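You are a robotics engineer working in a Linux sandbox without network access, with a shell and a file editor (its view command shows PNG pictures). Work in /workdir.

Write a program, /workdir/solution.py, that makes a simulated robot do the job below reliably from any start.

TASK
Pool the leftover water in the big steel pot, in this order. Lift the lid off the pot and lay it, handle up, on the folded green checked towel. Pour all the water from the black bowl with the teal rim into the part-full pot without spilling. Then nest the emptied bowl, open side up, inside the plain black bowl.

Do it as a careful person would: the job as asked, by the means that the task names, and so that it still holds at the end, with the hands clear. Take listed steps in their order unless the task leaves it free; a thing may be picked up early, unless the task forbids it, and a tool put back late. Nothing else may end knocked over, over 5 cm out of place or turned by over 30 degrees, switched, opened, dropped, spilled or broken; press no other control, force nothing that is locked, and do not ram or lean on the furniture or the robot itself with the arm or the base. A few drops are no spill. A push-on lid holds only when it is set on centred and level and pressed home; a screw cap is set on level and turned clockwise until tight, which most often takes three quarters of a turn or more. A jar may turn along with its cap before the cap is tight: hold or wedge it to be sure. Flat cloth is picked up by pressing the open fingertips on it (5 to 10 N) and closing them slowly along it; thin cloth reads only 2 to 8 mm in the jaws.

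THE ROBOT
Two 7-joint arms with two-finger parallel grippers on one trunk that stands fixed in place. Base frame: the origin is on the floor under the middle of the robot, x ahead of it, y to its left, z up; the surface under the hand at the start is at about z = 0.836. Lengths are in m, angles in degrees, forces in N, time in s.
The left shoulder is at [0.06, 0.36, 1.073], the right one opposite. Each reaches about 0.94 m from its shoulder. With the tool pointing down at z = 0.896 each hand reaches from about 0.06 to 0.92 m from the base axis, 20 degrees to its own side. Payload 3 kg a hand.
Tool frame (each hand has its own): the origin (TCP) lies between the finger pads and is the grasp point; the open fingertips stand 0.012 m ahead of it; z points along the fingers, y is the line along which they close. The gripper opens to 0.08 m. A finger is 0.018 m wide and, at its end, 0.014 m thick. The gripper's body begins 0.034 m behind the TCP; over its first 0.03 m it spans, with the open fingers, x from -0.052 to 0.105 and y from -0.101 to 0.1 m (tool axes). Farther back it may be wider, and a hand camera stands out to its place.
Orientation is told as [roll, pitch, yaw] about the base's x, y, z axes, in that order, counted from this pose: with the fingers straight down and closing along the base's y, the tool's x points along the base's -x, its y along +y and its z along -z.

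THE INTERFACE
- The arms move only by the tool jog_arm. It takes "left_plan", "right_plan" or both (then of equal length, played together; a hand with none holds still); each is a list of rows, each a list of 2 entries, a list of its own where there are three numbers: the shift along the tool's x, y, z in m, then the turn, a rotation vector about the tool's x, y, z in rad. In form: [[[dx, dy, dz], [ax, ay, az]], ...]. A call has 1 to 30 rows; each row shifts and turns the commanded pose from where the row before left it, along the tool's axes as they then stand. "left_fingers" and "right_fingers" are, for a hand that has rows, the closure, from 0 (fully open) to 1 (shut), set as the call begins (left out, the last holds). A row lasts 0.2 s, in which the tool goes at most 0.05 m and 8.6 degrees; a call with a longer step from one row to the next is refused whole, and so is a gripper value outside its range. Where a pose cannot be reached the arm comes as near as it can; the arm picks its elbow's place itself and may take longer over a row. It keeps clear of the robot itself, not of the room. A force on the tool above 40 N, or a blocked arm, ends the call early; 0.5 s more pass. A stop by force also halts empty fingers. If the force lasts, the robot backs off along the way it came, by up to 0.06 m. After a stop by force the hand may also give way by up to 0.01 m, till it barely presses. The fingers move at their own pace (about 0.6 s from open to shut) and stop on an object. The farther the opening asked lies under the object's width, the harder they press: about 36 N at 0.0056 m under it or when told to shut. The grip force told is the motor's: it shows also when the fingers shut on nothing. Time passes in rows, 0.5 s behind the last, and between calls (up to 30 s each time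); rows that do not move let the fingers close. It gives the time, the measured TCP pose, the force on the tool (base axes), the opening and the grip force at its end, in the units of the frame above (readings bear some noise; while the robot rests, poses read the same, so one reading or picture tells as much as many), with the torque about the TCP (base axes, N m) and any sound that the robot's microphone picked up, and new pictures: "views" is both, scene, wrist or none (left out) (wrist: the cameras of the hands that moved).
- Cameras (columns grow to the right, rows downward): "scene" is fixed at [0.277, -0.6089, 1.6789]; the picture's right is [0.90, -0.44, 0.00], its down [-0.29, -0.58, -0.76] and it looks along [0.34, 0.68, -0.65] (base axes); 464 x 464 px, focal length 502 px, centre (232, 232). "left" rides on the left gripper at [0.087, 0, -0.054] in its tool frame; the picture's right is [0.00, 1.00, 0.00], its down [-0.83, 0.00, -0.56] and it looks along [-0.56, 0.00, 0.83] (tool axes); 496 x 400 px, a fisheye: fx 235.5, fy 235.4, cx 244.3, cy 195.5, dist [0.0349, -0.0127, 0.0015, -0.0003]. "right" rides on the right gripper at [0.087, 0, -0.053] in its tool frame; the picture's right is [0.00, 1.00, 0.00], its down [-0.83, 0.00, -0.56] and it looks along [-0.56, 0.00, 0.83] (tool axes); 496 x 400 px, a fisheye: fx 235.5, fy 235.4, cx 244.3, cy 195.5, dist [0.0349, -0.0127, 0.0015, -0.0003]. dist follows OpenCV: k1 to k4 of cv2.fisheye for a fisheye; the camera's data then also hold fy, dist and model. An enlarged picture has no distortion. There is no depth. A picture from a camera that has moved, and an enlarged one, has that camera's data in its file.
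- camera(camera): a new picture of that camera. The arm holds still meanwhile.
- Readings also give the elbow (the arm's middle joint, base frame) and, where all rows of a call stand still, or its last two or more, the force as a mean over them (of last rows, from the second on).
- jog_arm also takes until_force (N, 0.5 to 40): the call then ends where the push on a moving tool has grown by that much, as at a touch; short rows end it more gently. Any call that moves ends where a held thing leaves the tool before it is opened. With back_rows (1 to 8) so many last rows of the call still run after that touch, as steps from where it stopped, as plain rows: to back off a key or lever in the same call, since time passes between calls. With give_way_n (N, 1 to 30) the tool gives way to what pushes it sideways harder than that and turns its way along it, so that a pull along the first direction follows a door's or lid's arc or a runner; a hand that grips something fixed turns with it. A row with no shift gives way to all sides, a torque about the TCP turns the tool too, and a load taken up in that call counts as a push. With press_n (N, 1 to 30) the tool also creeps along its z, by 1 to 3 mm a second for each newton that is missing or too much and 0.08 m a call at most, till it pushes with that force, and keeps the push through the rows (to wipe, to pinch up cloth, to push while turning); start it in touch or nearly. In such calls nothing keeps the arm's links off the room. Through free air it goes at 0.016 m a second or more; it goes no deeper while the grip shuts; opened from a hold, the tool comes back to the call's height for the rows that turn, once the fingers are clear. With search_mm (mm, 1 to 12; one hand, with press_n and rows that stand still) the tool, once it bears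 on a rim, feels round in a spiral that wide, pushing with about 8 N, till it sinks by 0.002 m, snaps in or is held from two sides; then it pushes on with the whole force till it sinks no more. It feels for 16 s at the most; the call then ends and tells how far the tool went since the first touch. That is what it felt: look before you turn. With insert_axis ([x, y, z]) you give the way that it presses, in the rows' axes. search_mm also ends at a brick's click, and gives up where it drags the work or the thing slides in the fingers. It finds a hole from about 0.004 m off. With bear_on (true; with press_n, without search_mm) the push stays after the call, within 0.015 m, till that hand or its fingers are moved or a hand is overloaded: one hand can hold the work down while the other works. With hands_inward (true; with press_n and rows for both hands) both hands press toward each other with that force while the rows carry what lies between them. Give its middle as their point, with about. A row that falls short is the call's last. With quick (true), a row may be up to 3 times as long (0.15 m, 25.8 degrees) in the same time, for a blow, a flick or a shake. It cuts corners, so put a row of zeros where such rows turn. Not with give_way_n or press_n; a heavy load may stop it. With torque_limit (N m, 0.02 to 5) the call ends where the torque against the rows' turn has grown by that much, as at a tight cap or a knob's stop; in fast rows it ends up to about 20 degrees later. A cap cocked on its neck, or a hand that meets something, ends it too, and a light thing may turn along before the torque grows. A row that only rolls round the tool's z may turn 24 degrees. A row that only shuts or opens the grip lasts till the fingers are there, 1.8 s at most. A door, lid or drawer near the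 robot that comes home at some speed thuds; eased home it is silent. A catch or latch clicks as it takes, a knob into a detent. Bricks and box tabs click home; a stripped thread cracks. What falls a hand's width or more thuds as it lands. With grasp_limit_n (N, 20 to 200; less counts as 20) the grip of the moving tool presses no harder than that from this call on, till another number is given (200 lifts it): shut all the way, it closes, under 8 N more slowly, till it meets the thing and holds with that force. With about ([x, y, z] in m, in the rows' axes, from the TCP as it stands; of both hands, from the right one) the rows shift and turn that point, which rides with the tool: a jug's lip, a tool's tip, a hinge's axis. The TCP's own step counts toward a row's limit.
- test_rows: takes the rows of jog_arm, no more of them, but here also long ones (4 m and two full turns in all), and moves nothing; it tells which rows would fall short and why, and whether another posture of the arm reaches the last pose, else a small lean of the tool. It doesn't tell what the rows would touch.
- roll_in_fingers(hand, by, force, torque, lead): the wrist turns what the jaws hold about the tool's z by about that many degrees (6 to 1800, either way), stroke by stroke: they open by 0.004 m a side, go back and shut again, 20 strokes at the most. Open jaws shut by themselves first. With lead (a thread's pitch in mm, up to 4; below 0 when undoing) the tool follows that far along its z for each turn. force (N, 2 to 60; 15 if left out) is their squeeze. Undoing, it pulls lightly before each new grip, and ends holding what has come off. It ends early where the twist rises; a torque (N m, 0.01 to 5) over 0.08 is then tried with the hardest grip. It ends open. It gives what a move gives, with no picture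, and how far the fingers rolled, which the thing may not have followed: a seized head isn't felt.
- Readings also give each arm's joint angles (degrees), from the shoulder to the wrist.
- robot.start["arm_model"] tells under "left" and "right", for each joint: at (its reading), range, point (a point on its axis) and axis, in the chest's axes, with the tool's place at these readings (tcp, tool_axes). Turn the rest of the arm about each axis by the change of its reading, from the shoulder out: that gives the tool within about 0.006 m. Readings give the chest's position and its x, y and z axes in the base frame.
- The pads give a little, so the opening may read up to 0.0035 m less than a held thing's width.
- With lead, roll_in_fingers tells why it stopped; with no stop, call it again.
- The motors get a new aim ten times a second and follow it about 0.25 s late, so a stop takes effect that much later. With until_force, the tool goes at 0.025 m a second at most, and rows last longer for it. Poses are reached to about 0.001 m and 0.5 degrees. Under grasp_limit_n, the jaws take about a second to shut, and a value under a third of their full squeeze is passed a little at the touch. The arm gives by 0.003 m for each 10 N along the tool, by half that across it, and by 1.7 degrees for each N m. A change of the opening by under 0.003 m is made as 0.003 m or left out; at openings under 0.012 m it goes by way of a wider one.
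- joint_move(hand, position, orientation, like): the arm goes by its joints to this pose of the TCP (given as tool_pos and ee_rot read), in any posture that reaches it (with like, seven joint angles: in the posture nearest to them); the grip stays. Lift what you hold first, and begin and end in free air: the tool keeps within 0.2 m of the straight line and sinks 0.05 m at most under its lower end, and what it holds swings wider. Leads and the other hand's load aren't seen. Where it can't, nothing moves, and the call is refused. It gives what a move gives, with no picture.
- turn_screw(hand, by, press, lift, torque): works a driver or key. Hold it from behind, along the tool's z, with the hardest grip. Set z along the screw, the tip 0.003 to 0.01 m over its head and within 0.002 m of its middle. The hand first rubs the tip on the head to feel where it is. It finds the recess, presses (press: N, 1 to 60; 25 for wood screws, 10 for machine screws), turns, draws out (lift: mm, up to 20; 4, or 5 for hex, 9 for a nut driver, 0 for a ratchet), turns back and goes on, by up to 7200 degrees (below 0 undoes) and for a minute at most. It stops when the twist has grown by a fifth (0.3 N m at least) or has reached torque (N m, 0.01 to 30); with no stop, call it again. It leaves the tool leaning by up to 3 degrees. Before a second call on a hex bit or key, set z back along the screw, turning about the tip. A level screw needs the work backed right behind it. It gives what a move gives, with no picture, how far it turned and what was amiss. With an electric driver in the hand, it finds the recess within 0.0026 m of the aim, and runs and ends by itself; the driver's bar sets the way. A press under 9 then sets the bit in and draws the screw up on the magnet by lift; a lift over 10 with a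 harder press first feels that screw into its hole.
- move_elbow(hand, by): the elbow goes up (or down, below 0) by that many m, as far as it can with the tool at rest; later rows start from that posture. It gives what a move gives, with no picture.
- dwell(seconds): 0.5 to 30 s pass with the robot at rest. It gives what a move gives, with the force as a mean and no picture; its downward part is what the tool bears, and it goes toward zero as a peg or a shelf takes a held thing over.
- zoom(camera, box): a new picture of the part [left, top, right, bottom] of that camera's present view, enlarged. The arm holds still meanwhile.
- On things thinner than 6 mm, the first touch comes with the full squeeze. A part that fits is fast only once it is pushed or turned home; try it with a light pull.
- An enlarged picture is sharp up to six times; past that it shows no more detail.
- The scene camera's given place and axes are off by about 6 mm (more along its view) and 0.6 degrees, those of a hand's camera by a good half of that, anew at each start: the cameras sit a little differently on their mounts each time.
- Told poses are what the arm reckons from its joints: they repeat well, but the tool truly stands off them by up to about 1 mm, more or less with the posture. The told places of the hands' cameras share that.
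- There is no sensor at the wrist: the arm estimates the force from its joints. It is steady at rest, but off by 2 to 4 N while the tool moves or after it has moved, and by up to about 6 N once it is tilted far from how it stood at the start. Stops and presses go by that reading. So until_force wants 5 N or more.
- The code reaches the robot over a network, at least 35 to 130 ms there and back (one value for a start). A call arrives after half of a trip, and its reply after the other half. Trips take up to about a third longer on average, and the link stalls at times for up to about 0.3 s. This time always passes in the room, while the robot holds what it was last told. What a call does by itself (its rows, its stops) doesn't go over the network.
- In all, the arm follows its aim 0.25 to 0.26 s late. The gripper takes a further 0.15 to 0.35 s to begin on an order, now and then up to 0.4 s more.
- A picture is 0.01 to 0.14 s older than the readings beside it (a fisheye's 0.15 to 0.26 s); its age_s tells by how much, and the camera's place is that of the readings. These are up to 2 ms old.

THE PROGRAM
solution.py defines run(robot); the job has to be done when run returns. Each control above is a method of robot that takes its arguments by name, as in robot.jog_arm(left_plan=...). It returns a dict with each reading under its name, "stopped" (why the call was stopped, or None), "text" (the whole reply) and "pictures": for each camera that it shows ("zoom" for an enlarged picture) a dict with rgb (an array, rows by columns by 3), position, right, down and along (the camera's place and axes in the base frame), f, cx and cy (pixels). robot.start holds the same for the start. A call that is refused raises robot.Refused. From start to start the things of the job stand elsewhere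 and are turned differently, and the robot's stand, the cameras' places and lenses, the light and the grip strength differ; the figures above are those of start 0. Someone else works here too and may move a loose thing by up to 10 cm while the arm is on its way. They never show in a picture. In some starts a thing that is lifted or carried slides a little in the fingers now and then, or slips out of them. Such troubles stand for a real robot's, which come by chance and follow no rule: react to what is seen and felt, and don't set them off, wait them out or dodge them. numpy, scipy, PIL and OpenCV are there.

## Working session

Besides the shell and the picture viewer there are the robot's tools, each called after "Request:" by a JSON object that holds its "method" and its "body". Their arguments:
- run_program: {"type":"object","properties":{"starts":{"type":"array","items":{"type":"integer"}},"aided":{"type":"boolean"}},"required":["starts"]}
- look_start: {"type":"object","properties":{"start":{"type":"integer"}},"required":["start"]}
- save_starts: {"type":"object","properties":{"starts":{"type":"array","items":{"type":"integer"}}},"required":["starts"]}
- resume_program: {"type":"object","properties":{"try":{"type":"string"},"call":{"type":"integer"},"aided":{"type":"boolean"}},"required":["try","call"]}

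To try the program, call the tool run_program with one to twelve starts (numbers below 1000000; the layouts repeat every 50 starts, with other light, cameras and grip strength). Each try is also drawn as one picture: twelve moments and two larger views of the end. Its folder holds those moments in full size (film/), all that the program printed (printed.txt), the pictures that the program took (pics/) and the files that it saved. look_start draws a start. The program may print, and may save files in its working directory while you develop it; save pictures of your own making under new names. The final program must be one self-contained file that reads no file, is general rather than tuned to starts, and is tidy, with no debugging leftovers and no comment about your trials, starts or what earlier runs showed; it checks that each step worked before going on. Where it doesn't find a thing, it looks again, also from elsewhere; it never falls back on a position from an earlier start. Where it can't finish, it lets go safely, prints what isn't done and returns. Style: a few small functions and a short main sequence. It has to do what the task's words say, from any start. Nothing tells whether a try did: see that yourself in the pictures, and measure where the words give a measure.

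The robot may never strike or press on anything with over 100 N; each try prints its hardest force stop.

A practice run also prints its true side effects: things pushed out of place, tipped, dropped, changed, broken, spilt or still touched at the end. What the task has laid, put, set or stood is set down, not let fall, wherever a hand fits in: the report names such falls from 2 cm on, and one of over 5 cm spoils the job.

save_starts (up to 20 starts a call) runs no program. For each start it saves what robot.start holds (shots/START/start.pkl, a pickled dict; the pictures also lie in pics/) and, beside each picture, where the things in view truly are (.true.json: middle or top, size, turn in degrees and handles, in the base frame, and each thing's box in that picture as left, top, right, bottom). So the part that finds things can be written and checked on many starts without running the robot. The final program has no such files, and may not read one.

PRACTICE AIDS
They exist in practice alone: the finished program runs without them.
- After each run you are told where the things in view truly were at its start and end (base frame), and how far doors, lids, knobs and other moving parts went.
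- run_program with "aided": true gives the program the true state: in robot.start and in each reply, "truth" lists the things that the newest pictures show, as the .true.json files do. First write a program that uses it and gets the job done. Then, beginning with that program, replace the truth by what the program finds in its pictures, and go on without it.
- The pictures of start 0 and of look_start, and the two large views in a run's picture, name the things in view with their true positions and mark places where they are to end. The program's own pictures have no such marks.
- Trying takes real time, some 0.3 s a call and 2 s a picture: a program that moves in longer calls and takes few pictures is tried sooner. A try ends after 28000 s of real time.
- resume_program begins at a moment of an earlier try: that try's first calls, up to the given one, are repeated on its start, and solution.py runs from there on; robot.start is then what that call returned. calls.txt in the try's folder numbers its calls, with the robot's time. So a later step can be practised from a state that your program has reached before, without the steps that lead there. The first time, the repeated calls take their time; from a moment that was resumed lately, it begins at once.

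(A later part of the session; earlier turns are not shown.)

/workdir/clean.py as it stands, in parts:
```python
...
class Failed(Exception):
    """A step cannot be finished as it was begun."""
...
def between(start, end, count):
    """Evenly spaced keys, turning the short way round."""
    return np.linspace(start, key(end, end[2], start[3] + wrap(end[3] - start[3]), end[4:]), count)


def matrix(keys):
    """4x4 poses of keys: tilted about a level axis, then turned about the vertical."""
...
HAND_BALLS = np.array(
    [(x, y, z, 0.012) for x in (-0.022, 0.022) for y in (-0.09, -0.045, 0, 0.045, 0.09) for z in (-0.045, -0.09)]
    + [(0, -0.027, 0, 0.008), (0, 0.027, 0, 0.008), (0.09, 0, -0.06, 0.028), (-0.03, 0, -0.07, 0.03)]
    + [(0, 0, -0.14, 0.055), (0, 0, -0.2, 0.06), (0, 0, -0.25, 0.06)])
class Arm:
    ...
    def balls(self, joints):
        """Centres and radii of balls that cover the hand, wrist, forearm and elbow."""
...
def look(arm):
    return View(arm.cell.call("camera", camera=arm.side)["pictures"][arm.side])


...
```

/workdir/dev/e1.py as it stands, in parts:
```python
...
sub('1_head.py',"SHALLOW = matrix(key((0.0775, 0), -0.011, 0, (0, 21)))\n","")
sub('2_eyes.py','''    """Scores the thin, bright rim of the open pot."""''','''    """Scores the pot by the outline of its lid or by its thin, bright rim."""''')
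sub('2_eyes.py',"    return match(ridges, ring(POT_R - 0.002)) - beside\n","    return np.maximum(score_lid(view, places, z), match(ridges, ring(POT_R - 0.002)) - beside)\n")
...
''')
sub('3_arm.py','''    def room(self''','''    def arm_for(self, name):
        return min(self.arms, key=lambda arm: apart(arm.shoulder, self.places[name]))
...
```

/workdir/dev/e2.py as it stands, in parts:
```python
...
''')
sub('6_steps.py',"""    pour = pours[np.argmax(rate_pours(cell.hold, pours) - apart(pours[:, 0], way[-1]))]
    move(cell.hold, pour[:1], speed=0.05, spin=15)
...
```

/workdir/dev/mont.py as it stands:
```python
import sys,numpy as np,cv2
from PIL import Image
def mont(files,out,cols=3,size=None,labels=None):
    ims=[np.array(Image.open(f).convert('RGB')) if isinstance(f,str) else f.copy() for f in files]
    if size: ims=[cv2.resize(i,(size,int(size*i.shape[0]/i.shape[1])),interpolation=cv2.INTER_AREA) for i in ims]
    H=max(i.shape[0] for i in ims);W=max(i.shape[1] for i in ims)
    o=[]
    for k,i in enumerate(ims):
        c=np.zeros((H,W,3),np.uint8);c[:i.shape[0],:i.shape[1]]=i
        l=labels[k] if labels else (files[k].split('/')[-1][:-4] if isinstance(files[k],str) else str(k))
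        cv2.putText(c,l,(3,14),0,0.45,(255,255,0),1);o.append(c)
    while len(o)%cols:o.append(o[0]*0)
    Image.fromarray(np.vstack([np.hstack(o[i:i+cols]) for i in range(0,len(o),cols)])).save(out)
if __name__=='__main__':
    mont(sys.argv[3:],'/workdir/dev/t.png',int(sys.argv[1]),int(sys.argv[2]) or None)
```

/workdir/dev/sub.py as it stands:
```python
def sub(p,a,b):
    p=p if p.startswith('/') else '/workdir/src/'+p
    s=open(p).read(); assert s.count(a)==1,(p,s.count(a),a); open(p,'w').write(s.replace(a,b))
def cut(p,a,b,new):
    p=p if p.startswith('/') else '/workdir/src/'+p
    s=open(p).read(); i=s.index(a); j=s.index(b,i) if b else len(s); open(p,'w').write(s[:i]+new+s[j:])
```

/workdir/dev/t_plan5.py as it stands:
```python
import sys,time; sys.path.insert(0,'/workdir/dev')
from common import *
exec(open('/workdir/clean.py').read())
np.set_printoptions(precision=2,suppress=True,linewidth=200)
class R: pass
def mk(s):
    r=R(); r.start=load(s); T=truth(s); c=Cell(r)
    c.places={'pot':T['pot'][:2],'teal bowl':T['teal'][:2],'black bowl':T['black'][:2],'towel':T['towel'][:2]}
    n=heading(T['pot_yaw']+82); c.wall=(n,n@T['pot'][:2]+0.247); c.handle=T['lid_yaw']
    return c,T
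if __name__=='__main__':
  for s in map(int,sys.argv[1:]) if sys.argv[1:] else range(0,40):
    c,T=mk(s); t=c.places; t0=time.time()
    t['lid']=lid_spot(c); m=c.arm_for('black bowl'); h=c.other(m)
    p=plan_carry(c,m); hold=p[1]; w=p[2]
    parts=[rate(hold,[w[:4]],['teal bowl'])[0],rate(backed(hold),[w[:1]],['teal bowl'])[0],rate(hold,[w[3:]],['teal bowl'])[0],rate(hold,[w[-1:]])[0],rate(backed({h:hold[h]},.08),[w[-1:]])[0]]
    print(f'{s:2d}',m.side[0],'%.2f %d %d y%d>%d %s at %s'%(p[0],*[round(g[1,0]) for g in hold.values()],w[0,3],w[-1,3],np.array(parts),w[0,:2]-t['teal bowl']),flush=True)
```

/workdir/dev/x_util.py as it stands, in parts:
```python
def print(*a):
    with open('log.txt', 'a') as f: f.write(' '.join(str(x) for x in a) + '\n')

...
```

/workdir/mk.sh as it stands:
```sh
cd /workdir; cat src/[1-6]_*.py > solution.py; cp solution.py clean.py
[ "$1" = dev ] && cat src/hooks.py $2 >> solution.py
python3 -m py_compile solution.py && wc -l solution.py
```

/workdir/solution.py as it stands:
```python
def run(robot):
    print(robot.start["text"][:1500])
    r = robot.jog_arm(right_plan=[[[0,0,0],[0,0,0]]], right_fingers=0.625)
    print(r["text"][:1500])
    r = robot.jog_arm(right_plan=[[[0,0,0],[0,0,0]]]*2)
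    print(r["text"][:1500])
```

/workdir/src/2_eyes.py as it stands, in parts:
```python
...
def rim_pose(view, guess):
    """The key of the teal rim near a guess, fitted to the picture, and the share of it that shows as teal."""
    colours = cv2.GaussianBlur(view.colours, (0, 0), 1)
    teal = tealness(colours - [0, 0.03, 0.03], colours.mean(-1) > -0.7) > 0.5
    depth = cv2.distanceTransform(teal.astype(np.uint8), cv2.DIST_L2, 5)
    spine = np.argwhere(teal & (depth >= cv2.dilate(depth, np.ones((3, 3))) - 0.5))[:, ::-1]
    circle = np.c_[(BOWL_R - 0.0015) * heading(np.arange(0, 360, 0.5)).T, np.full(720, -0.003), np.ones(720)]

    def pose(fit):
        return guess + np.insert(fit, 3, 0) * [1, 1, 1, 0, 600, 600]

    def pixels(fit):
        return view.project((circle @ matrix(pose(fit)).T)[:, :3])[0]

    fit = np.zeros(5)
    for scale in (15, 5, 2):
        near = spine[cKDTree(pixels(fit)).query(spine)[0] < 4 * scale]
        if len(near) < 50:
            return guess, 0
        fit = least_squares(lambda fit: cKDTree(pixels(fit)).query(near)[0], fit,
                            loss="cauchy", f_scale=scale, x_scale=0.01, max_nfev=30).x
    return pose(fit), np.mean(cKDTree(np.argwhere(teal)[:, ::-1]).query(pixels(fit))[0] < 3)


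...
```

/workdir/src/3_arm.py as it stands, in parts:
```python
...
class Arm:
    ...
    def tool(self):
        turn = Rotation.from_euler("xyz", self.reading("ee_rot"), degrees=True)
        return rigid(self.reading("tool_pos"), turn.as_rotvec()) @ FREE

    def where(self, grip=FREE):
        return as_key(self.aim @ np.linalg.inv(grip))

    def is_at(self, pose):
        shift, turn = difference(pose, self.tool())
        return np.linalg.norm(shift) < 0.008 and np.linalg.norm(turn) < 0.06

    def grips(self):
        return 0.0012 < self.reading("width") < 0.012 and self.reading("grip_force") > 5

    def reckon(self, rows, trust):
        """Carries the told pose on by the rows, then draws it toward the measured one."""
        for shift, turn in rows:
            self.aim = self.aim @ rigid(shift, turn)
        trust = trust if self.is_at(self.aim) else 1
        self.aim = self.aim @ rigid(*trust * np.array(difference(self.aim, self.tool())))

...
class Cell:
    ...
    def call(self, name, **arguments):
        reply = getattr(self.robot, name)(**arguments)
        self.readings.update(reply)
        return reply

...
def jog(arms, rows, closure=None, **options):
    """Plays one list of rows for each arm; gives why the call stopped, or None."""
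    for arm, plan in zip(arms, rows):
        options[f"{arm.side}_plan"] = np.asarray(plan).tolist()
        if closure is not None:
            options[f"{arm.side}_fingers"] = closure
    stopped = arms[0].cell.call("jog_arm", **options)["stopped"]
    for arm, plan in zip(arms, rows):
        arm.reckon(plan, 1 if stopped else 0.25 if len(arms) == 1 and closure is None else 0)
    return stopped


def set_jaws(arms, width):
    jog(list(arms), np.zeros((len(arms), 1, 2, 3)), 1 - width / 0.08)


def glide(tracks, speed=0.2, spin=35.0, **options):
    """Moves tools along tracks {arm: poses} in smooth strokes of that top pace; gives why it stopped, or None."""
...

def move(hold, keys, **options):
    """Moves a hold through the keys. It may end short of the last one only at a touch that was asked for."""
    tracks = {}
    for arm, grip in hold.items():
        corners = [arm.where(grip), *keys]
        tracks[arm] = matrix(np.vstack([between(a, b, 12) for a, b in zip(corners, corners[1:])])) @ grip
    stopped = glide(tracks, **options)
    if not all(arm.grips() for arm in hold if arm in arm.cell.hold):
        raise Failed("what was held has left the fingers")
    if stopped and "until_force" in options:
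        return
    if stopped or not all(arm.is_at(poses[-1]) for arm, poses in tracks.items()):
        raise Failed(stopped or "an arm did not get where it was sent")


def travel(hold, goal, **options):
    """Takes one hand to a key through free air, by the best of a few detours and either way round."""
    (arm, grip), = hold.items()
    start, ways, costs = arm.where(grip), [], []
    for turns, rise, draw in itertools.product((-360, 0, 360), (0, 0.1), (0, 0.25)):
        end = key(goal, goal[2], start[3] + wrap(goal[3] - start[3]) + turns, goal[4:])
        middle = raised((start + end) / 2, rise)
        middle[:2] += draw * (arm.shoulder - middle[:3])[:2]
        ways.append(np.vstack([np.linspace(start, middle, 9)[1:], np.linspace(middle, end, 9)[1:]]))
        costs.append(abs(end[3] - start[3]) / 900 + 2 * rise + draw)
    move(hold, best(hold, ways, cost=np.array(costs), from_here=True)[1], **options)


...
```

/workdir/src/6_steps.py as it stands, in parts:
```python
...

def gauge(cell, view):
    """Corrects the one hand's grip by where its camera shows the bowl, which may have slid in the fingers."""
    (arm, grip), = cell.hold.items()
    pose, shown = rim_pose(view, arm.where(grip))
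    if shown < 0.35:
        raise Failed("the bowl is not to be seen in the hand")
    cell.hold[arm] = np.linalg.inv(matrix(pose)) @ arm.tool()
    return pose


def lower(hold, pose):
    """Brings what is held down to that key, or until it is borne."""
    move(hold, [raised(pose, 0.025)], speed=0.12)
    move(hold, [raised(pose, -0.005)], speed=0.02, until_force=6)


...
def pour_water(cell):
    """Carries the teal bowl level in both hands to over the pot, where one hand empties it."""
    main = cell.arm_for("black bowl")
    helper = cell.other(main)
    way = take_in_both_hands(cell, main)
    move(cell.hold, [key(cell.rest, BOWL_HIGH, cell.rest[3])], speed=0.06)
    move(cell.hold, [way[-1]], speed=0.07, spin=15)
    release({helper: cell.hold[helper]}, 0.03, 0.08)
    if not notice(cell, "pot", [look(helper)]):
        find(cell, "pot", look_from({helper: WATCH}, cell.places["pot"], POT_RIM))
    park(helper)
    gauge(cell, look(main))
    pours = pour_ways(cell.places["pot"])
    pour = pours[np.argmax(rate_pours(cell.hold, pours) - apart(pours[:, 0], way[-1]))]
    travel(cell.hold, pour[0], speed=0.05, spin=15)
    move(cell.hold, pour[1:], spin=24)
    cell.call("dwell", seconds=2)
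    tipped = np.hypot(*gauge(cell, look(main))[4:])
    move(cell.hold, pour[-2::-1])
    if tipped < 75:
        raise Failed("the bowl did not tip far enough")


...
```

View /workdir/dev/t.png

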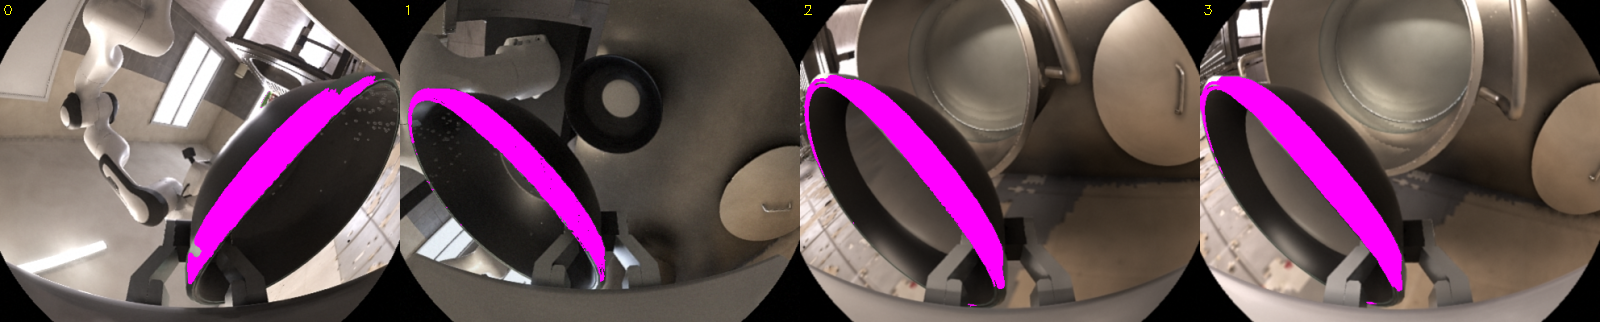

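```bash
cd /workdir/dev && cat > e3.py <<'EOF'
from sub import *
sub('2_eyes.py','colours.mean(-1) > -0.7) > 0.5','view.camera["rgb"][..., 1] > 40) > 0.5')
cut('6_steps.py','def gauge','def lower','''def gauge(cell, view):
    """Gives the key of the bowl in the hand, having corrected the grip if enough of the rim shows to tell it."""
    (arm, grip), = cell.hold.items()
    pose, shown = rim_pose(view, arm.where(grip))
    if shown > 0.4:
        cell.hold[arm] = np.linalg.inv(matrix(pose)) @ arm.tool()
    return arm.where(cell.hold[arm])


''')
sub('6_steps.py','''    tipped = np.hypot(*gauge(cell, look(main))[4:])
    move(cell.hold, pour[-2::-1])
    if tipped < 75:
        raise Failed("the bowl did not tip far enough")
''','''    move(cell.hold, pour[-2::-1])
    if np.hypot(*gauge(cell, look(main))[4:]) > 15:
        raise Failed("the bowl has turned in the fingers and may not be empty")
''')
cut('3_arm.py','''    stopped = arms[0].cell.call("jog_arm"''','def set_jaws','''    reply = arms[0].cell.call("jog_arm", **options)
    cut_short = reply["stopped"] or "out of reach" in reply["text"]
    for arm, plan in zip(arms, rows):
        arm.reckon(plan, 1 if cut_short else 0.25 if len(arms) == 1 and closure is None else 0)
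    return reply["stopped"]


''')
cut('3_arm.py','def move(','def travel','''def move(hold, keys, **options):
    """Moves a hold through the keys, making up once for any shortfall; a touch that was asked for ends it."""
    for way in (keys, keys[-1:]):
        tracks = {}
        for arm, grip in hold.items():
            corners = [arm.where(grip), *way]
            tracks[arm] = matrix(np.vstack([between(a, b, 12) for a, b in zip(corners, corners[1:])])) @ grip
        stopped = glide(tracks, **options)
        if not all(arm.grips() for arm in hold if arm in arm.cell.hold):
            raise Failed("what was held has left the fingers")
        if stopped and "until_force" not in options:
            raise Failed(stopped)
        if stopped or all(arm.is_at(poses[-1]) for arm, poses in tracks.items()):
            return
    raise Failed("an arm did not get where it was sent")


''')
EOF
python3 e3.py; cd ..; bash mk.sh dev; grep -E "rim|release|lower" runs/025_start{13,14,27}/log.txt | grep -A7 -E "lower (5|6)" | cut -c14-210
```

```text
984 solution.py
t13/log.txt:lower 58 l p[0.391 0.4   0.919] F[0.9, 0.8, -0.5] w0.0026 q[-4, -16, -2, 160, -1, 47, -81]
t13/log.txt:release 60 l p[0.393 0.399 0.928] F[1.3, 0.7, 0.5] w0.0119 q[-4, -17, -2, 159, -1, 49, -81]
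t13/log.txt:  rim [ 0.318  0.38   0.918 14.997 -0.415 -9.858] 0.88 off [-5.  3. -3.  0. -1. -1.] teal [0.322, 0.382, 0.886] t10 black [0.315, 0.381, 0.869] t0
t13/log.txt:  rim [ 0.318  0.379  0.911  0.     0.489 -0.061] 0.94 off [-4.  1.  0.  0.  0. -1.] teal [0.318, 0.377, 0.878] t0 black [0.318, 0.377, 0.869] t0
t14/log.txt:lower 21 l p[0.646 0.382 0.881] F[0.9, 0.6, -2.7] w0.0063 q[-8, 22, 6, 120, -4, 38, 0]
t14/log.txt:release 23 l p[0.646 0.382 0.941] F[0.7, -0.8, -0.5] w0.0402 q[-9, 16, 7, 119, -2, 46, 0]
t14/log.txt:release 44 r p[ 0.57  -0.231  1.187] F[0.4, -0.9, 0.0] w0.03 q[66, -31, -51, 131, 1, 44, -137]
t14/log.txt:  rim [ 0.628 -0.132  1.132 60.    -0.766 -1.387] 0.53 off [-2. -7. -6.  0. -1. -2.] teal [0.631, -0.127, 1.101] t4 black [0.357, 0.363, 0.869] t0

t14/log.txt:lower 57 l p[0.408 0.409 0.914] F[0.7, 1.1, 5.6] w0.0045 q[-6, -12, -5, 157, 10, 46, -63]
t14/log.txt:release 59 l p[0.408 0.41  0.921] F[1.2, 0.4, -0.4] w0.0126 q[-6, -13, -5, 157, 9, 48, -63]
t14/log.txt:  rim [ 0.355  0.351  0.916 44.9   -0.438 -7.032] 0.83 off [-2. -5.  1.  0. -1.  1.] teal [0.359, 0.354, 0.883] t8 black [0.355, 0.35, 0.869] t0
t14/log.txt:  rim [0.35  0.349 0.91  0.    2.441 0.006] 0.94 off [-5. -5. -2.  0.  2.  0.] teal [0.356, 0.352, 0.879] t3 black [0.355, 0.35, 0.869] t0
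t27/log.txt:lower 20 l p[0.716 0.31  0.879] F[1.2, 0.4, -2.1] w0.0067 q[-3, 32, 8, 102, -6, 46, 8]
t27/log.txt:release 22 l p[0.716 0.31  0.939] F[-0.1, 2.3, 1.1] w0.0403 q[-4, 27, 9, 101, -5, 52, 8]
t27/log.txt:release 43 r p[ 0.684 -0.145  1.188] F[0.6, -1.0, -0.1] w0.0303 q[23, 13, -15, 90, 40, 75, -1]
t27/log.txt:  rim [ 0.683 -0.022  1.143 90.    -2.297  2.172] 0.53 off [-2.  1.  6.  0. -3.  2.] teal [0.685, -0.025, 1.104] t1 black [0.518, 0.567, 0.869] t0

t27/log.txt:lower 55 l p[0.486 0.63  0.916] F[0.3, 2.2, 1.1] w0.0048 q[-23, 8, -12, 134, 22, 43, -21]
t27/log.txt:release 57 l p[0.485 0.631 0.925] F[1.4, 1.1, 0.9] w0.0118 q[-23, 7, -12, 134, 21, 44, -20]
t27/log.txt:  rim [  0.52    0.563   0.922 119.964  -0.86   -7.052] 0.93 off [ 1. -9. -7.  0. -1.  1.] teal [0.521, 0.564, 0.882] t8 black [0.524, 0.559, 0.869] t0
t27/log.txt:  rim [ 0.52   0.567  0.919  0.     0.536 -0.046] 1.00 off [ 1. -2.  7.  0.  0. -1.] teal [0.523, 0.566, 0.877] t0 black [0.524, 0.566, 0.869] t0
```

Request:
{"method": "run_program", "body": {"starts": [5,15,16,17,18,19,20,21,22,23,26,28], "aided": true}}

```text
start 5: the program ran to its end; ended at 190 s after 70 calls; force stops 0; side effects: none; picture: runs/027_start5/film.png
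truly, at the start (base frame, m): pot lid middle [0.562, -0.218, 1.026], turned -130.0 degrees; folded tea towel middle [0.595, 0.162, 0.844], turned 48.0 degrees; plastic bowl middle [0.281, -0.097, 0.869], turned -95.0 degrees; stock pot middle [0.562, -0.218, 0.942], turned -82.0 degrees; black bowl top [0.297, 0.228, 0.84], turned -37.0 degrees
truly, at the end (base frame, m): pot lid middle [0.599, 0.168, 0.87], turned -135.0 degrees; plastic bowl middle [0.289, 0.237, 0.877], turned 46.0 degrees; stock pot middle [0.562, -0.218, 0.942], turned -82.0 degrees; black bowl top [0.289, 0.237, 0.84], turned -44.0 degrees; rag bag middle [0.62, 0.72, 0.962], turned -70.0 degrees

start 15: the program ran to its end; ended at 186 s after 70 calls; force stops 0; side effects: none; picture: runs/027_start15/film.png
truly, at the start (base frame, m): pot lid middle [0.562, -0.118, 1.026], turned -130.0 degrees; folded tea towel middle [0.543, 0.445, 0.844], turned -17.0 degrees; plastic bowl middle [0.405, 0.195, 0.869], turned -130.0 degrees; stock pot middle [0.562, -0.118, 0.942], turned -82.0 degrees; black bowl top [0.315, 0.5, 0.84], turned 12.0 degrees
truly, at the end (base frame, m): pot lid middle [0.542, 0.446, 0.87], turned 0.0 degrees; plastic bowl middle [0.312, 0.492, 0.878], turned -83.0 degrees; stock pot middle [0.562, -0.118, 0.942], turned -82.0 degrees; black bowl top [0.312, 0.492, 0.84], turned 10.0 degrees; plastic bowl middle [0.312, 0.492, 0.869], turned 10.0 degrees

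start 16: the program ran to its end; ended at 183 s after 70 calls; force stops 0; side effects: none; picture: runs/027_start16/film.png
truly, at the start (base frame, m): pot lid middle [0.562, -0.068, 1.026], turned -130.0 degrees; folded tea towel middle [0.7, 0.377, 0.844], turned -38.0 degrees; plastic bowl middle [0.365, 0.258, 0.869], turned -159.0 degrees; stock pot middle [0.562, -0.068, 0.942], turned -82.0 degrees; black bowl top [0.345, 0.596, 0.84], turned -40.0 degrees; plastic bowl middle [0.345, 0.596, 0.869], turned -40.0 degrees
truly, at the end (base frame, m): pot lid middle [0.66, 0.375, 0.87], turned -15.0 degrees; plastic bowl middle [0.345, 0.596, 0.882], turned -25.0 degrees; stock pot middle [0.562, -0.068, 0.942], turned -82.0 degrees; black bowl top [0.346, 0.594, 0.84], turned -40.0 degrees; plastic bowl middle [0.346, 0.594, 0.869], turned -40.0 degrees

start 17: the program ran to its end; ended at 187 s after 70 calls; force stops 0; side effects: none; picture: runs/027_start17/film.png
truly, at the start (base frame, m): pot lid middle [0.612, -0.118, 1.026], turned -130.0 degrees; folded tea towel middle [0.615, 0.312, 0.844], turned -64.0 degrees; plastic bowl middle [0.357, -0.065, 0.869], turned -82.0 degrees; stock pot middle [0.612, -0.118, 0.942], turned -82.0 degrees; black bowl top [0.33, 0.467, 0.84], turned 108.0 degrees
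truly, at the end (base frame, m): pot lid middle [0.625, 0.314, 0.87], turned 0.0 degrees; folded tea towel middle [0.615, 0.312, 0.844], turned -64.0 degrees; plastic bowl middle [0.33, 0.461, 0.882], turned -86.0 degrees; stock pot middle [0.612, -0.118, 0.942], turned -82.0 degrees; black bowl top [0.329, 0.459, 0.84], turned 110.0 degrees; plastic bowl middle [0.329, 0.459, 0.869], turned 110.0 degrees

start 18: the program ran to its end; ended at 183 s after 70 calls; force stops 0; side effects: none; picture: runs/027_start18/film.png
truly, at the start (base frame, m): pot lid middle [0.562, -0.068, 1.026], turned -130.0 degrees; folded tea towel middle [0.674, 0.349, 0.844], turned 84.0 degrees; plastic bowl middle [0.291, 0.081, 0.869], turned 13.0 degrees; stock pot middle [0.562, -0.068, 0.942], turned -82.0 degrees; black bowl top [0.412, 0.318, 0.84], turned -35.0 degrees
truly, at the end (base frame, m): pot lid middle [0.662, 0.346, 0.87], turned 0.0 degrees; plastic bowl middle [0.415, 0.335, 0.882], turned 63.0 degrees; stock pot middle [0.562, -0.068, 0.942], turned -82.0 degrees; black bowl top [0.416, 0.333, 0.84], turned -33.0 degrees; plastic bowl middle [0.416, 0.333, 0.869], turned -33.0 degrees

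start 19: the program ran to its end; ended at 214 s after 81 calls; force stops 0; side effects: none; picture: runs/027_start19/film.png
truly, at the start (base frame, m): pot lid middle [0.562, -0.168, 1.026], turned -130.0 degrees; folded tea towel middle [0.599, 0.137, 0.844], turned 103.0 degrees; plastic bowl middle [0.299, 0.134, 0.869], turned 4.0 degrees; stock pot middle [0.562, -0.168, 0.942], turned -82.0 degrees; black bowl top [0.444, 0.402, 0.84], turned -111.0 degrees
truly, at the end (base frame, m): pot lid middle [0.605, 0.137, 0.87], turned 15.0 degrees; plastic bowl middle [0.447, 0.398, 0.882], turned 57.0 degrees; stock pot middle [0.562, -0.168, 0.942], turned -82.0 degrees; black bowl top [0.447, 0.397, 0.84], turned -111.0 degrees; plastic bowl middle [0.447, 0.397, 0.869], turned -111.0 degrees
nest_bowl: the bowl does not sit level in the black one; trying again

start 20: the program ran to its end; ended at 183 s after 70 calls; force stops 0; side effects: none; picture: runs/027_start20/film.png
truly, at the start (base frame, m): pot lid middle [0.562, -0.168, 1.026], turned -130.0 degrees; folded tea towel middle [0.664, 0.388, 0.844], turned -13.0 degrees; plastic bowl middle [0.341, 0.196, 0.869], turned -77.0 degrees; stock pot middle [0.562, -0.168, 0.942], turned -82.0 degrees; black bowl top [0.357, 0.468, 0.84], turned 41.0 degrees
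truly, at the end (base frame, m): pot lid middle [0.668, 0.392, 0.87], turned 0.0 degrees; folded tea towel middle [0.664, 0.388, 0.844], turned -13.0 degrees; plastic bowl middle [0.359, 0.46, 0.877], turned -25.0 degrees; stock pot middle [0.562, -0.168, 0.942], turned -82.0 degrees; black bowl top [0.358, 0.46, 0.84], turned 42.0 degrees; plastic bowl middle [0.358, 0.46, 0.869], turned 42.0 degrees

start 21: the program ran to its end; ended at 182 s after 69 calls; force stops 0; side effects: none; picture: runs/027_start21/film.png
truly, at the start (base frame, m): pot lid middle [0.562, -0.118, 1.026], turned -130.0 degrees; folded tea towel middle [0.688, 0.407, 0.844], turned 43.0 degrees; plastic bowl middle [0.32, 0.08, 0.869], turned -90.0 degrees; stock pot middle [0.562, -0.118, 0.942], turned -82.0 degrees; black bowl top [0.375, 0.467, 0.84], turned -158.0 degrees
truly, at the end (base frame, m): pot lid middle [0.666, 0.408, 0.87], turned 0.0 degrees; plastic bowl middle [0.373, 0.462, 0.877], turned -25.0 degrees; stock pot middle [0.562, -0.118, 0.942], turned -82.0 degrees; black bowl top [0.373, 0.462, 0.84], turned -160.0 degrees; plastic bowl middle [0.373, 0.462, 0.869], turned -160.0 degrees

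start 22: the program ran to its end; ended at 423 s after 158 calls; force stops 0; side effects: none; picture: runs/027_start22/film.png
truly, at the start (base frame, m): pot lid middle [0.562, -0.218, 1.026], turned -130.0 degrees; folded tea towel middle [0.525, 0.184, 0.844], turned -22.0 degrees; plastic bowl middle [0.287, 0.068, 0.869], turned -99.0 degrees; stock pot middle [0.562, -0.218, 0.942], turned -82.0 degrees; black bowl top [0.324, 0.285, 0.84], turned 91.0 degrees
truly, at the end (base frame, m): pot lid middle [0.527, 0.194, 0.87], turned -105.0 degrees; plastic bowl middle [0.319, 0.289, 0.881], turned -103.0 degrees; stock pot middle [0.562, -0.218, 0.942], turned -82.0 degrees; black bowl top [0.318, 0.289, 0.84], turned 92.0 degrees
lay_lid: what was held has left the fingers; trying again
lay_lid: what was held has left the fingers; trying again
pour_water: an arm did not get where it was sent; trying again
pour_water: an arm did not get where it was sent; trying again

start 23: the program ran to its end; ended at 184 s after 70 calls; force stops 0; side effects: none; picture: runs/027_start23/film.png
truly, at the start (base frame, m): pot lid middle [0.562, -0.118, 1.026], turned -130.0 degrees; folded tea towel middle [0.571, 0.448, 0.844], turned 93.0 degrees; plastic bowl middle [0.3, 0.124, 0.869], turned -170.0 degrees; stock pot middle [0.562, -0.118, 0.942], turned -82.0 degrees; black bowl top [0.292, 0.545, 0.84], turned -22.0 degrees
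truly, at the end (base frame, m): pot lid middle [0.563, 0.446, 0.87], turned 0.0 degrees; plastic bowl middle [0.293, 0.543, 0.877], turned -114.0 degrees; stock pot middle [0.562, -0.118, 0.942], turned -82.0 degrees; black bowl top [0.293, 0.543, 0.84], turned -24.0 degrees; plastic bowl middle [0.293, 0.543, 0.869], turned -24.0 degrees

start 26: the program ran to its end; ended at 177 s after 69 calls; force stops 0; side effects: none; picture: runs/027_start26/film.png
truly, at the start (base frame, m): pot lid middle [0.562, -0.118, 1.026], turned -130.0 degrees; folded tea towel middle [0.461, 0.315, 0.844], turned 123.0 degrees; plastic bowl middle [0.32, 0.08, 0.869], turned -90.0 degrees; stock pot middle [0.562, -0.118, 0.942], turned -82.0 degrees; black bowl top [0.321, 0.531, 0.84], turned 175.0 degrees
truly, at the end (base frame, m): pot lid middle [0.456, 0.31, 0.87], turned -15.0 degrees; plastic bowl middle [0.32, 0.527, 0.877], turned -27.0 degrees; stock pot middle [0.562, -0.118, 0.942], turned -82.0 degrees; black bowl top [0.32, 0.527, 0.84], turned 176.0 degrees; plastic bowl middle [0.32, 0.527, 0.869], turned 176.0 degrees

start 28: the program ran to its end; ended at 191 s after 71 calls; force stops 0; side effects: none; picture: runs/027_start28/film.png
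truly, at the start (base frame, m): pot lid middle [0.612, -0.118, 1.026], turned -130.0 degrees; folded tea towel middle [0.72, 0.289, 0.844], turned -9.0 degrees; plastic bowl middle [0.332, 0.016, 0.869], turned -86.0 degrees; stock pot middle [0.612, -0.118, 0.942], turned -82.0 degrees; black bowl top [0.486, 0.373, 0.84], turned 131.0 degrees; plastic bowl middle [0.486, 0.373, 0.869], turned 131.0 degrees
truly, at the end (base frame, m): pot lid middle [0.714, 0.295, 0.87], turned 15.0 degrees; plastic bowl middle [0.487, 0.373, 0.883], turned -33.0 degrees; stock pot middle [0.612, -0.118, 0.942], turned -82.0 degrees; black bowl top [0.486, 0.369, 0.84], turned 132.0 degrees; plastic bowl middle [0.486, 0.369, 0.869], turned 132.0 degrees
```

```bash
cd /workdir; grep -v "see.*\[.* .* .* .*\] \[" runs/027_start22/log.txt | cut -c1-230; for s in 16 17 18 19 28; do echo == $s; tail -n +19 runs/027_start$s/log.txt | grep -A12 plan_nest | grep -v "see.*\[.* .* .* .*\] \[\|DONE\|plan" | cut -c1-170; done
```

```text
survey 7 wall 0 0.250 99s
plan_lid ['right'] [ 0. -0.] [ 0.553 -0.214  1.009 48.825  0.     0.   ] [ 0.518  0.182  0.853 75.     0.     0.   ] 2.2s
  see 11 pot True [0.64] [ 0.555 -0.218] err [-7. -0.] handle 48/-130.0
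  see 13 pot True [0.41] [ 0.555 -0.219] err [-7. -1.] handle 47/-130.0
close_on 16 r p[ 0.555 -0.22   1.035] F[0.7, -1.0, 1.1] w0.0063 q[17, -3, -1, 128, 0, 55, -32]
   ! 17 jog_arm stopped in row 8 (right hand): the held thing left the tool; the commanded pose is now the measured one []
FAILED in lay_lid what was held has left the fingers
survey 26 wall 0 0.254 31s
plan_lid ['right'] [ 0. -0.] [ 0.549 -0.22   1.009 50.026  0.     0.   ] [ 0.526  0.19   0.853 75.     0.     0.   ] 1.5s
  see 30 pot True [0.68] [ 0.555 -0.219] err [-6. -2.] handle 47/-133.0
  see 32 pot True [0.39] [ 0.555 -0.218] err [-6. -1.] handle 46/-133.0
close_on 35 r p[ 0.556 -0.218  1.035] F[-0.5, -0.5, 0.9] w0.0063 q[15, -3, 0, 128, 0, 55, -30]
   ! 36 jog_arm stopped in row 7 (right hand): the held thing left the tool; the commanded pose is now the measured one []
FAILED in lay_lid what was held has left the fingers
survey 46 wall 0 0.256 24s
plan_lid ['right'] [ 0. -0.] [ 0.547 -0.223  1.009 47.45   0.     0.   ] [ 0.526  0.19   0.853 75.     0.     0.   ] 0.6s
  see 50 pot True [0.67] [ 0.554 -0.217] err [-5. -2.] handle 45/-135.0
  see 52 pot True [0.41] [ 0.552 -0.217] err [-7. -2.] handle 44/-135.0
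close_on 55 r p[ 0.554 -0.219  1.035] F[4.4, -4.3, 0.5] w0.0063 q[14, -4, 2, 128, 0, 55, -29]
lower 59 r p[0.526 0.19  0.881] F[0.0, 1.3, -1.5] w0.0063 q[37, 44, 16, 84, -14, 54, -18]
release 61 r p[0.526 0.19  0.941] F[-0.6, 1.5, -1.0] w0.0405 q[37, 39, 17, 82, -12, 60, -19]
  see 63 lid True [0.8] [0.522 0.19 ] err [-5. -4.] handle 74/-105.0
  see 63 towel False [0.] [0.524 0.17 ] err [ -1. -14.] 
DONE lay_lid 63 clock 166.3 47s lid [0.527, 0.194, 0.87] t0 towel [0.525, 0.184, 0.844] t0 teal [0.287, 0.068, 0.869] t0 black [0.324, 0.285, 0.869] t0
plan_carry 1.11 [1, -1] [  0.283   0.067   0.901 -15.      0.      0.   ] [ 0.611 -0.158  1.137 75.    -0.    -0.   ] 4.1s
  see 67 teal bowl True [0.76] [0.292 0.072] err [5. 4.] 
  see 69 teal bowl True [0.72] [0.291 0.072] err [4. 4.] 
close_on 72 l p[0.36  0.054 0.876] F[0.7, 0.2, 2.0] w0.0051 q[39, 11, 2, 135, 12, 58, -72]
   ! 73 jog_arm  ['right hand out of reach, approached as far as the arm can: row 22 (row 22: the arm would meet the other arm; short by 0.015 m and 2.0 degrees)']
   ! 74 jog_arm  ['right hand out of reach, approached as far as the arm can: row 1 (row 1: the arm would meet the other arm; short by 0.015 m and 2.0 degrees)']
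FAILED in pour_water an arm did not get where it was sent
lower 76 l p[0.36  0.053 0.877] F[0.3, 2.1, -1.4] w0.0051 q[28, 11, 14, 135, 10, 58, -70]
survey 88 wall 0 0.258 24s
plan_carry 1.10 [1, -1] [  0.286   0.066   0.901 -15.      0.      0.   ] [ 0.617 -0.183  1.137 60.    -0.    -0.   ] 2.7s
  see 92 teal bowl True [0.74] [0.295 0.072] err [5. 4.] 
  see 94 teal bowl True [0.69] [0.293 0.071] err [3. 3.] 
close_on 97 l p[0.361 0.053 0.876] F[-1.6, 1.3, 0.0] w0.0054 q[20, 12, 22, 134, 8, 57, -69]
   ! 98 jog_arm  ['right hand out of reach, approached as far as the arm can: row 23 (row 23: the arm would meet the other arm; short by 0.005 m and 1.0 degrees)']
   ! 99 jog_arm  ['right hand out of reach, approached as far as the arm can: row 1 (row 1: the arm would meet the other arm; short by 0.015 m and 2.0 degrees)']
FAILED in pour_water an arm did not get where it was sent
lower 101 l p[0.362 0.053 0.88 ] F[1.4, 0.4, -4.6] w0.0045 q[6, 13, 35, 134, 5, 58, -66]
survey 113 wall 0 0.258 22s
plan_carry 1.09 [1, -1] [  0.285   0.069   0.901 -15.      0.      0.   ] [ 0.617 -0.183  1.137 60.    -0.    -0.   ] 2.8s
  see 117 teal bowl True [0.78] [0.291 0.075] err [3. 4.] 
  see 119 teal bowl True [0.69] [0.291 0.075] err [3. 4.] 
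close_on 122 l p[0.359 0.056 0.876] F[-1.8, -0.4, 1.0] w0.0051 q[-2, 14, 44, 136, 2, 56, -64]
close_on 127 r p[0.218 0.094 0.885] F[-2.8, 0.6, 0.2] w0.0087 q[-29, -30, 110, 140, -11, 34, 18]
release 132 r p[ 0.557 -0.289  1.187] F[1.0, 1.0, 1.4] w0.03 q[61, -37, -52, 132, -2, 48, -139]
  see 133 pot True [0.56] [ 0.565 -0.226] err [ 3. -8.] handle 73/-82.0
  rim [ 0.613 -0.184  1.137 60.    -2.     2.389] 0.62 off [-4. -1.  0.  0. -2.  2.] teal [0.619, -0.186, 1.102] t2 black [0.324, 0.285, 0.869] t0
  rim [ 0.625 -0.167  1.138 75.013  0.326  1.018] 0.65 off [ 0. -1.  0.  0.  0.  1.] teal [0.629, -0.166, 1.103] t2 black [0.324, 0.285, 0.869] t0
DONE pour_water 141 clock 387.5 129s lid [0.527, 0.194, 0.87] t0 towel [0.525, 0.184, 0.844] t0 teal [0.629, -0.166, 1.103] t2 black [0.324, 0.285, 0.869] t0
plan_nest -15.0
  see 143 black bowl True [0.62] [0.324 0.291] err [-0.  6.] 
  rim [  0.326   0.291   1.14  -14.932  -0.747  -0.536] 0.58 off [ 1. -1.  2.  0. -1. -1.] teal [0.326, 0.286, 1.104] t3 black [0.324, 0.285, 0.869] t0
lower 145 l p[0.394 0.271 0.915] F[-0.2, 1.7, -0.7] w0.0045 q[-11, -14, 28, 156, 6, 49, -93]
release 147 l p[0.395 0.27  0.926] F[0.3, 1.2, -1.9] w0.0123 q[-11, -15, 28, 156, 7, 51, -94]
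  rim [  0.319   0.29    0.924 -14.778   2.862  -9.526] 0.88 off [-6.  0.  1.  0.  3. -1.] teal [0.324, 0.288, 0.886] t9 black [0.317, 0.287, 0.869] t0
  rim [ 0.322  0.293  0.922  0.     0.584 -1.847] 0.99 off [-2.  1. 10.  0.  0. -2.] teal [0.319, 0.289, 0.881] t2 black [0.318, 0.289, 0.869] t0
DONE nest_bowl 156 clock 415.6 32s lid [0.527, 0.194, 0.87] t0 towel [0.525, 0.184, 0.844] t0 teal [0.319, 0.289, 0.881] t2 black [0.318, 0.289, 0.869] t0
== 16
  see 55 black bowl True [0.69] [0.344 0.595] err [-1. -1.] 
  rim [  0.344   0.598   1.138 119.955  -0.158  -0.617] 0.80 off [-1.  1.  1.  0. -1. -1.] teal [0.345, 0.601, 1.105] t2 black [0.345, 0.596, 0.869] t0
lower 57 l p[0.312 0.659 0.916] F[-2.5, -0.6, 1.9] w0.0034 q[-36, -8, -18, 153, 14, 42, -34]
release 59 l p[0.311 0.661 0.926] F[-2.2, 0.4, 0.5] w0.0122 q[-36, -9, -18, 152, 12, 44, -33]
  rim [  0.348   0.59    0.919 120.081  -1.234  -8.179] 0.88 off [ 3. -8. -2.  0. -2.  0.] teal [0.347, 0.597, 0.885] t8 black [0.348, 0.591, 0.869] t0
  rim [0.342 0.596 0.918 0.    2.146 1.646] 1.00 off [-2.  1.  7.  0.  2.  1.] teal [0.345, 0.596, 0.882] t3 black [0.346, 0.594, 0.869] t0
== 17
  see 55 black bowl True [0.65] [0.33  0.464] err [-0. -3.] 
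  rim [ 0.326  0.465  1.136 60.004  0.562  0.11 ] 0.74 off [-2.  0. -1.  0.  0.  0.] teal [0.328, 0.463, 1.098] t2 black [0.33, 0.467, 0.869] t0
lower 57 l p[0.368 0.524 0.916] F[-0.5, 1.1, 0.0] w0.0032 q[-14, -13, -16, 156, 3, 48, -62]
release 59 l p[0.369 0.525 0.926] F[-1.0, 0.5, -2.7] w0.0124 q[-15, -14, -16, 156, 2, 49, -61]
  rim [ 0.326  0.46   0.925 60.024 -0.678 -7.649] 0.87 off [-5. -6. -2.  0. -1.  1.] teal [0.33, 0.462, 0.886] t8 black [0.326, 0.458, 0.869] t0
  rim [ 0.326  0.463  0.921  0.     3.141 -1.092] 0.99 off [-5. -1. 10.  0.  3. -2.] teal [0.33, 0.461, 0.882] t3 black [0.329, 0.459, 0.869] t0
== 18
  see 55 black bowl True [0.72] [0.411 0.314] err [-1. -4.] 
  rim [ 0.41   0.314  1.137 74.947  0.194  0.395] 0.57 off [ 0. -1. -1.  0.  0.  0.] teal [0.414, 0.324, 1.107] t2 black [0.412, 0.318, 0.869] t0
lower 57 l p[0.427 0.392 0.912] F[0.7, 0.7, 4.8] w0.0049 q[-6, -10, -4, 155, 20, 45, -40]
release 59 l p[0.427 0.395 0.921] F[0.4, -0.4, -2.0] w0.0121 q[-7, -11, -4, 155, 19, 47, -39]
  rim [ 0.412  0.317  0.929 75.054 -3.304 -3.79 ] 0.85 off [ 0.  1. 14.  0. -4.  5.] teal [0.415, 0.323, 0.896] t6 black [0.412, 0.316, 0.869] t0
  rim [0.411 0.336 0.913 0.    3.811 0.277] 1.00 off [ 0. 22.  2.  0.  3.  0.] teal [0.415, 0.335, 0.882] t4 black [0.416, 0.333, 0.869] t0
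== 19
  see 55 black bowl True [0.77] [0.445 0.399] err [ 1. -3.] 
  rim [ 0.444  0.398  1.135 90.046  1.513  0.532] 0.52 off [-2. -2. -2.  0.  1.  0.] teal [0.445, 0.402, 1.098] t3 black [0.444, 0.402, 0.869] t0
lower 57 l p[0.45  0.475 0.915] F[-1.7, 0.2, 0.7] w0.0028 q[-2, -6, -17, 151, 12, 40, -28]
release 59 l p[0.45  0.476 0.924] F[-0.4, -0.6, -1.4] w0.0118 q[-3, -8, -17, 151, 11, 42, -28]
  rim [ 0.443  0.398  0.925 89.925 -2.164 -7.263] 0.82 off [-3. -4.  2.  0. -2.  1.] teal [0.446, 0.402, 0.885] t8 black [0.445, 0.396, 0.869] t0
  rim [ 0.401  0.464  1.005  0.    17.795 -5.971] 0.61 off [-44.  65.  93.   0.  17.  -6.] teal [0.447, 0.398, 0.882] t3 black [0.447, 0.397, 0.869] t0
FAILED in nest_bowl the bowl does not sit level in the black one
== 28
  see 56 black bowl True [0.72] [0.484 0.374] err [-2.  1.] 
  rim [ 0.484  0.374  1.137 90.     0.529 -0.17 ] 0.67 off [-1. -1. -1.  0.  0. -1.] teal [0.486, 0.379, 1.103] t2 black [0.486, 0.373, 0.869] t0
lower 58 l p[0.492 0.449 0.913] F[3.1, 0.6, 0.1] w0.0035 q[-7, -1, -8, 145, 19, 41, -30]
release 60 l p[0.492 0.451 0.922] F[1.8, 0.5, 0.1] w0.0123 q[-7, -2, -8, 145, 18, 42, -29]
  rim [ 0.483  0.374  0.926 89.79  -1.648 -7.409] 0.82 off [-2. -2.  8.  0. -2.  1.] teal [0.487, 0.378, 0.89] t8 black [0.486, 0.371, 0.869] t0
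  rim [ 0.484  0.373  0.919  0.     5.606 -1.101] 1.00 off [-1. -2.  7.  0.  5. -2.] teal [0.487, 0.373, 0.883] t6 black [0.486, 0.369, 0.869] t0
```

View /workdir/runs/027_start22/film.png

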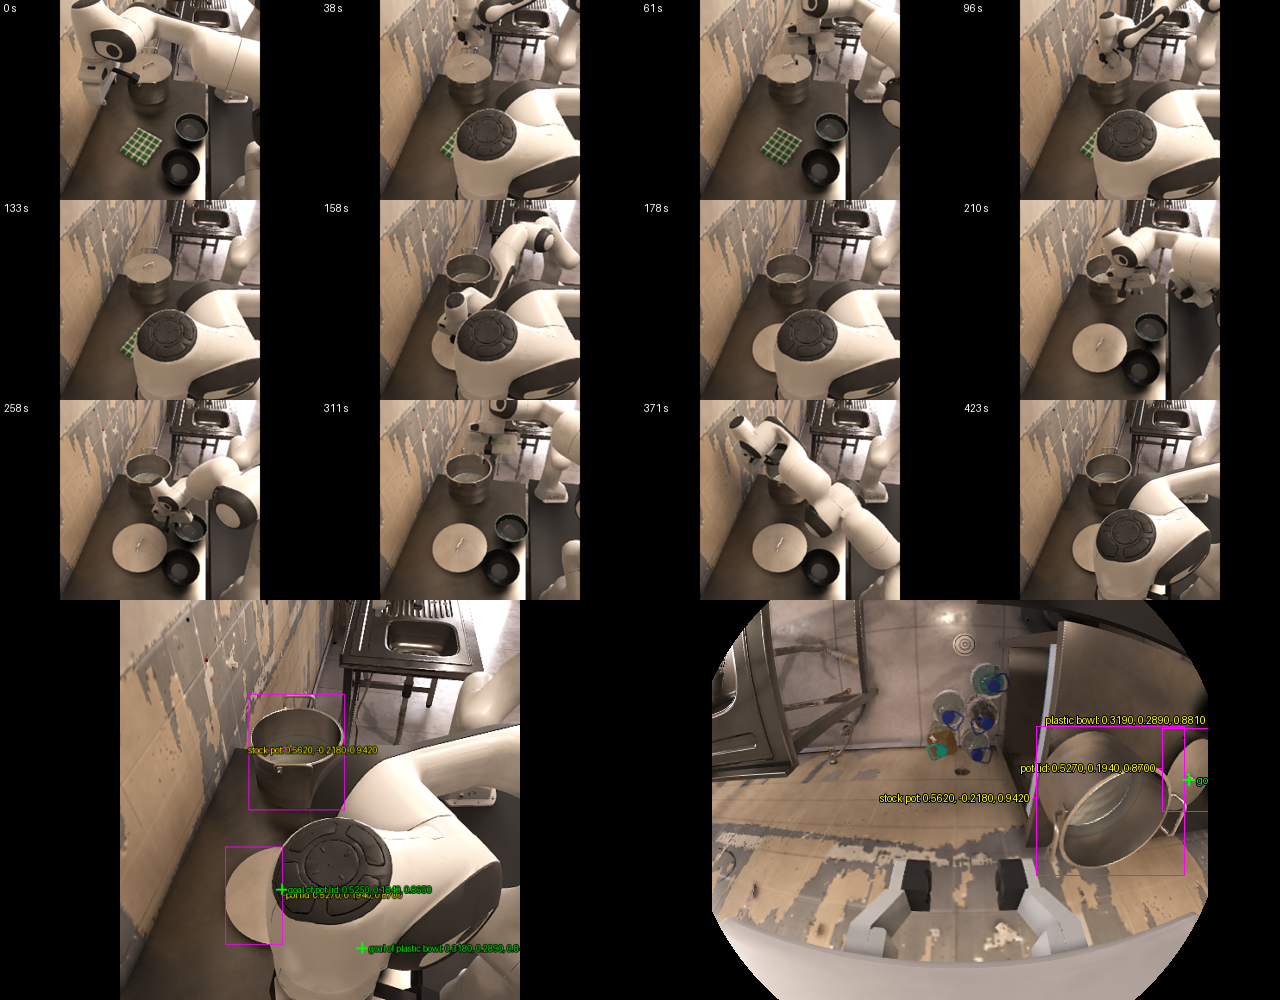

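```bash
cd /workdir; cat > solution.py <<'EOF'
def run(robot):
    s = robot.start
    for k in s:
        if 'joint' in k or 'tool_pos' in k or 'ee_rot' in k or 'elbow' in k: print(k, s[k])
    robot.camera(camera="scene")
EOF
ls runs/027_start19/pics/*.png | xargs -n1 basename | tr '\n' ' '
```

```text
000_left.png 000_right.png 000_scene.png 001_left.png 002_right.png 006_left.png 008_left.png 014_left.png 016_left.png 033_left.png 038_left.png 041_left.png 060_right.png 064_left.png 071_left.png 074_left.png 081_left.png 089_left.png 093_left.png 094_right.png 097_left.png 099_left.png 102_left.png 
```

Request:
{"method": "resume_program", "body": {"try": "027_start22", "call": 73}}

```text
start 22: the program ran to its end; ended at 200 s after 1 calls; force stops 0; side effects: black bowl is still touched; picture: runs/028_start22/film.png
truly, at the start (base frame, m): pot lid middle [0.562, -0.218, 1.026], turned -130.0 degrees; folded tea towel middle [0.525, 0.184, 0.844], turned -22.0 degrees; plastic bowl middle [0.287, 0.068, 0.869], turned -99.0 degrees; stock pot middle [0.562, -0.218, 0.942], turned -82.0 degrees; black bowl top [0.324, 0.285, 0.84], turned 91.0 degrees
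truly, at the end (base frame, m): pot lid middle [0.527, 0.194, 0.87], turned -105.0 degrees; folded tea towel middle [0.525, 0.184, 0.844], turned -22.0 degrees; plastic bowl middle [0.289, 0.069, 0.869], turned -101.0 degrees; stock pot middle [0.562, -0.218, 0.942], turned -82.0 degrees; black bowl top [0.324, 0.285, 0.84], turned 91.0 degrees; plastic bowl middle [0.324, 0.285, 0.869], turned 91.0 degrees
left_tool_pos [0.3597, 0.0538, 0.8764]
left_ee_rot [-24.9, 0.2, -104.8]
left_joint angles [39.3, 10.6, 2.5, 134.7, 12.3, 57.8, -71.7]
left_elbow [0.1652, 0.269, 1.3678]
right_tool_pos [0.2005, 0.0443, 1.1266]
right_ee_rot [-31.2, 0.2, 67.5]
right_joint angles [19.7, -35.9, 54.4, 133.6, -2.9, 69.8, 1.6]
right_elbow [-0.1, -0.3461, 1.3573]
right joints allow a turn about the tool's z of [100.0, 0.0]
```

```bash
cd /workdir; cat > dev/t_gap.py <<'EOF'
import sys; sys.path.insert(0,'/workdir/dev')
from t_plan5 import *
def gap(c,ql,qr):
    (a,r),(b,_)=c.arms[0].balls(np.array([ql],float)),c.arms[1].balls(np.array([qr],float))
    G=np.linalg.norm(a[0][:,None]-b[0][None],axis=-1)-r-r[:,None]; big=r>0.04
    Gb=G[big][:,big]; i=np.unravel_index(G.argmin(),G.shape); j=np.unravel_index(Gb.argmin(),Gb.shape)
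    return 'all %.3f %s big %.3f %s'%(G.min(),tuple(map(int,i)),Gb.min(),tuple(map(int,j)))
if __name__=='__main__':
    c,T=mk(22)
    print(gap(c,[39.3, 10.6, 2.5, 134.7, 12.3, 57.8, -71.7],[19.7, -35.9, 54.4, 133.6, -2.9, 69.8, 1.6]))
    print(gap(c,[-2, 14, 44, 136, 2, 56, -64],[-29, -30, 110, 140, -11, 34, 18]))
    print(gap(c,[19.5, 34.1, 11.1, 67.7, 18.2, 73.6, 8.4],[78.3, 11.2, -72.7, 111.6, 49.3, 60.7, -180.6]))
    print(len(HAND_BALLS))
EOF
python3 dev/t_gap.py; python3 dev/mont.py 3 464 runs/028_start22/pics/*scene.png runs/027_start19/pics/089_left.png runs/027_start19/pics/102_left.png; ls runs/028_start22/pics/
```

```text
all 0.016 (28, 0) big 0.046 (5, 0)
all 0.011 (0, 10) big 0.093 (4, 3)
all 0.013 (10, 0) big 0.171 (0, 0)
27
094_scene.json
094_scene.png
```

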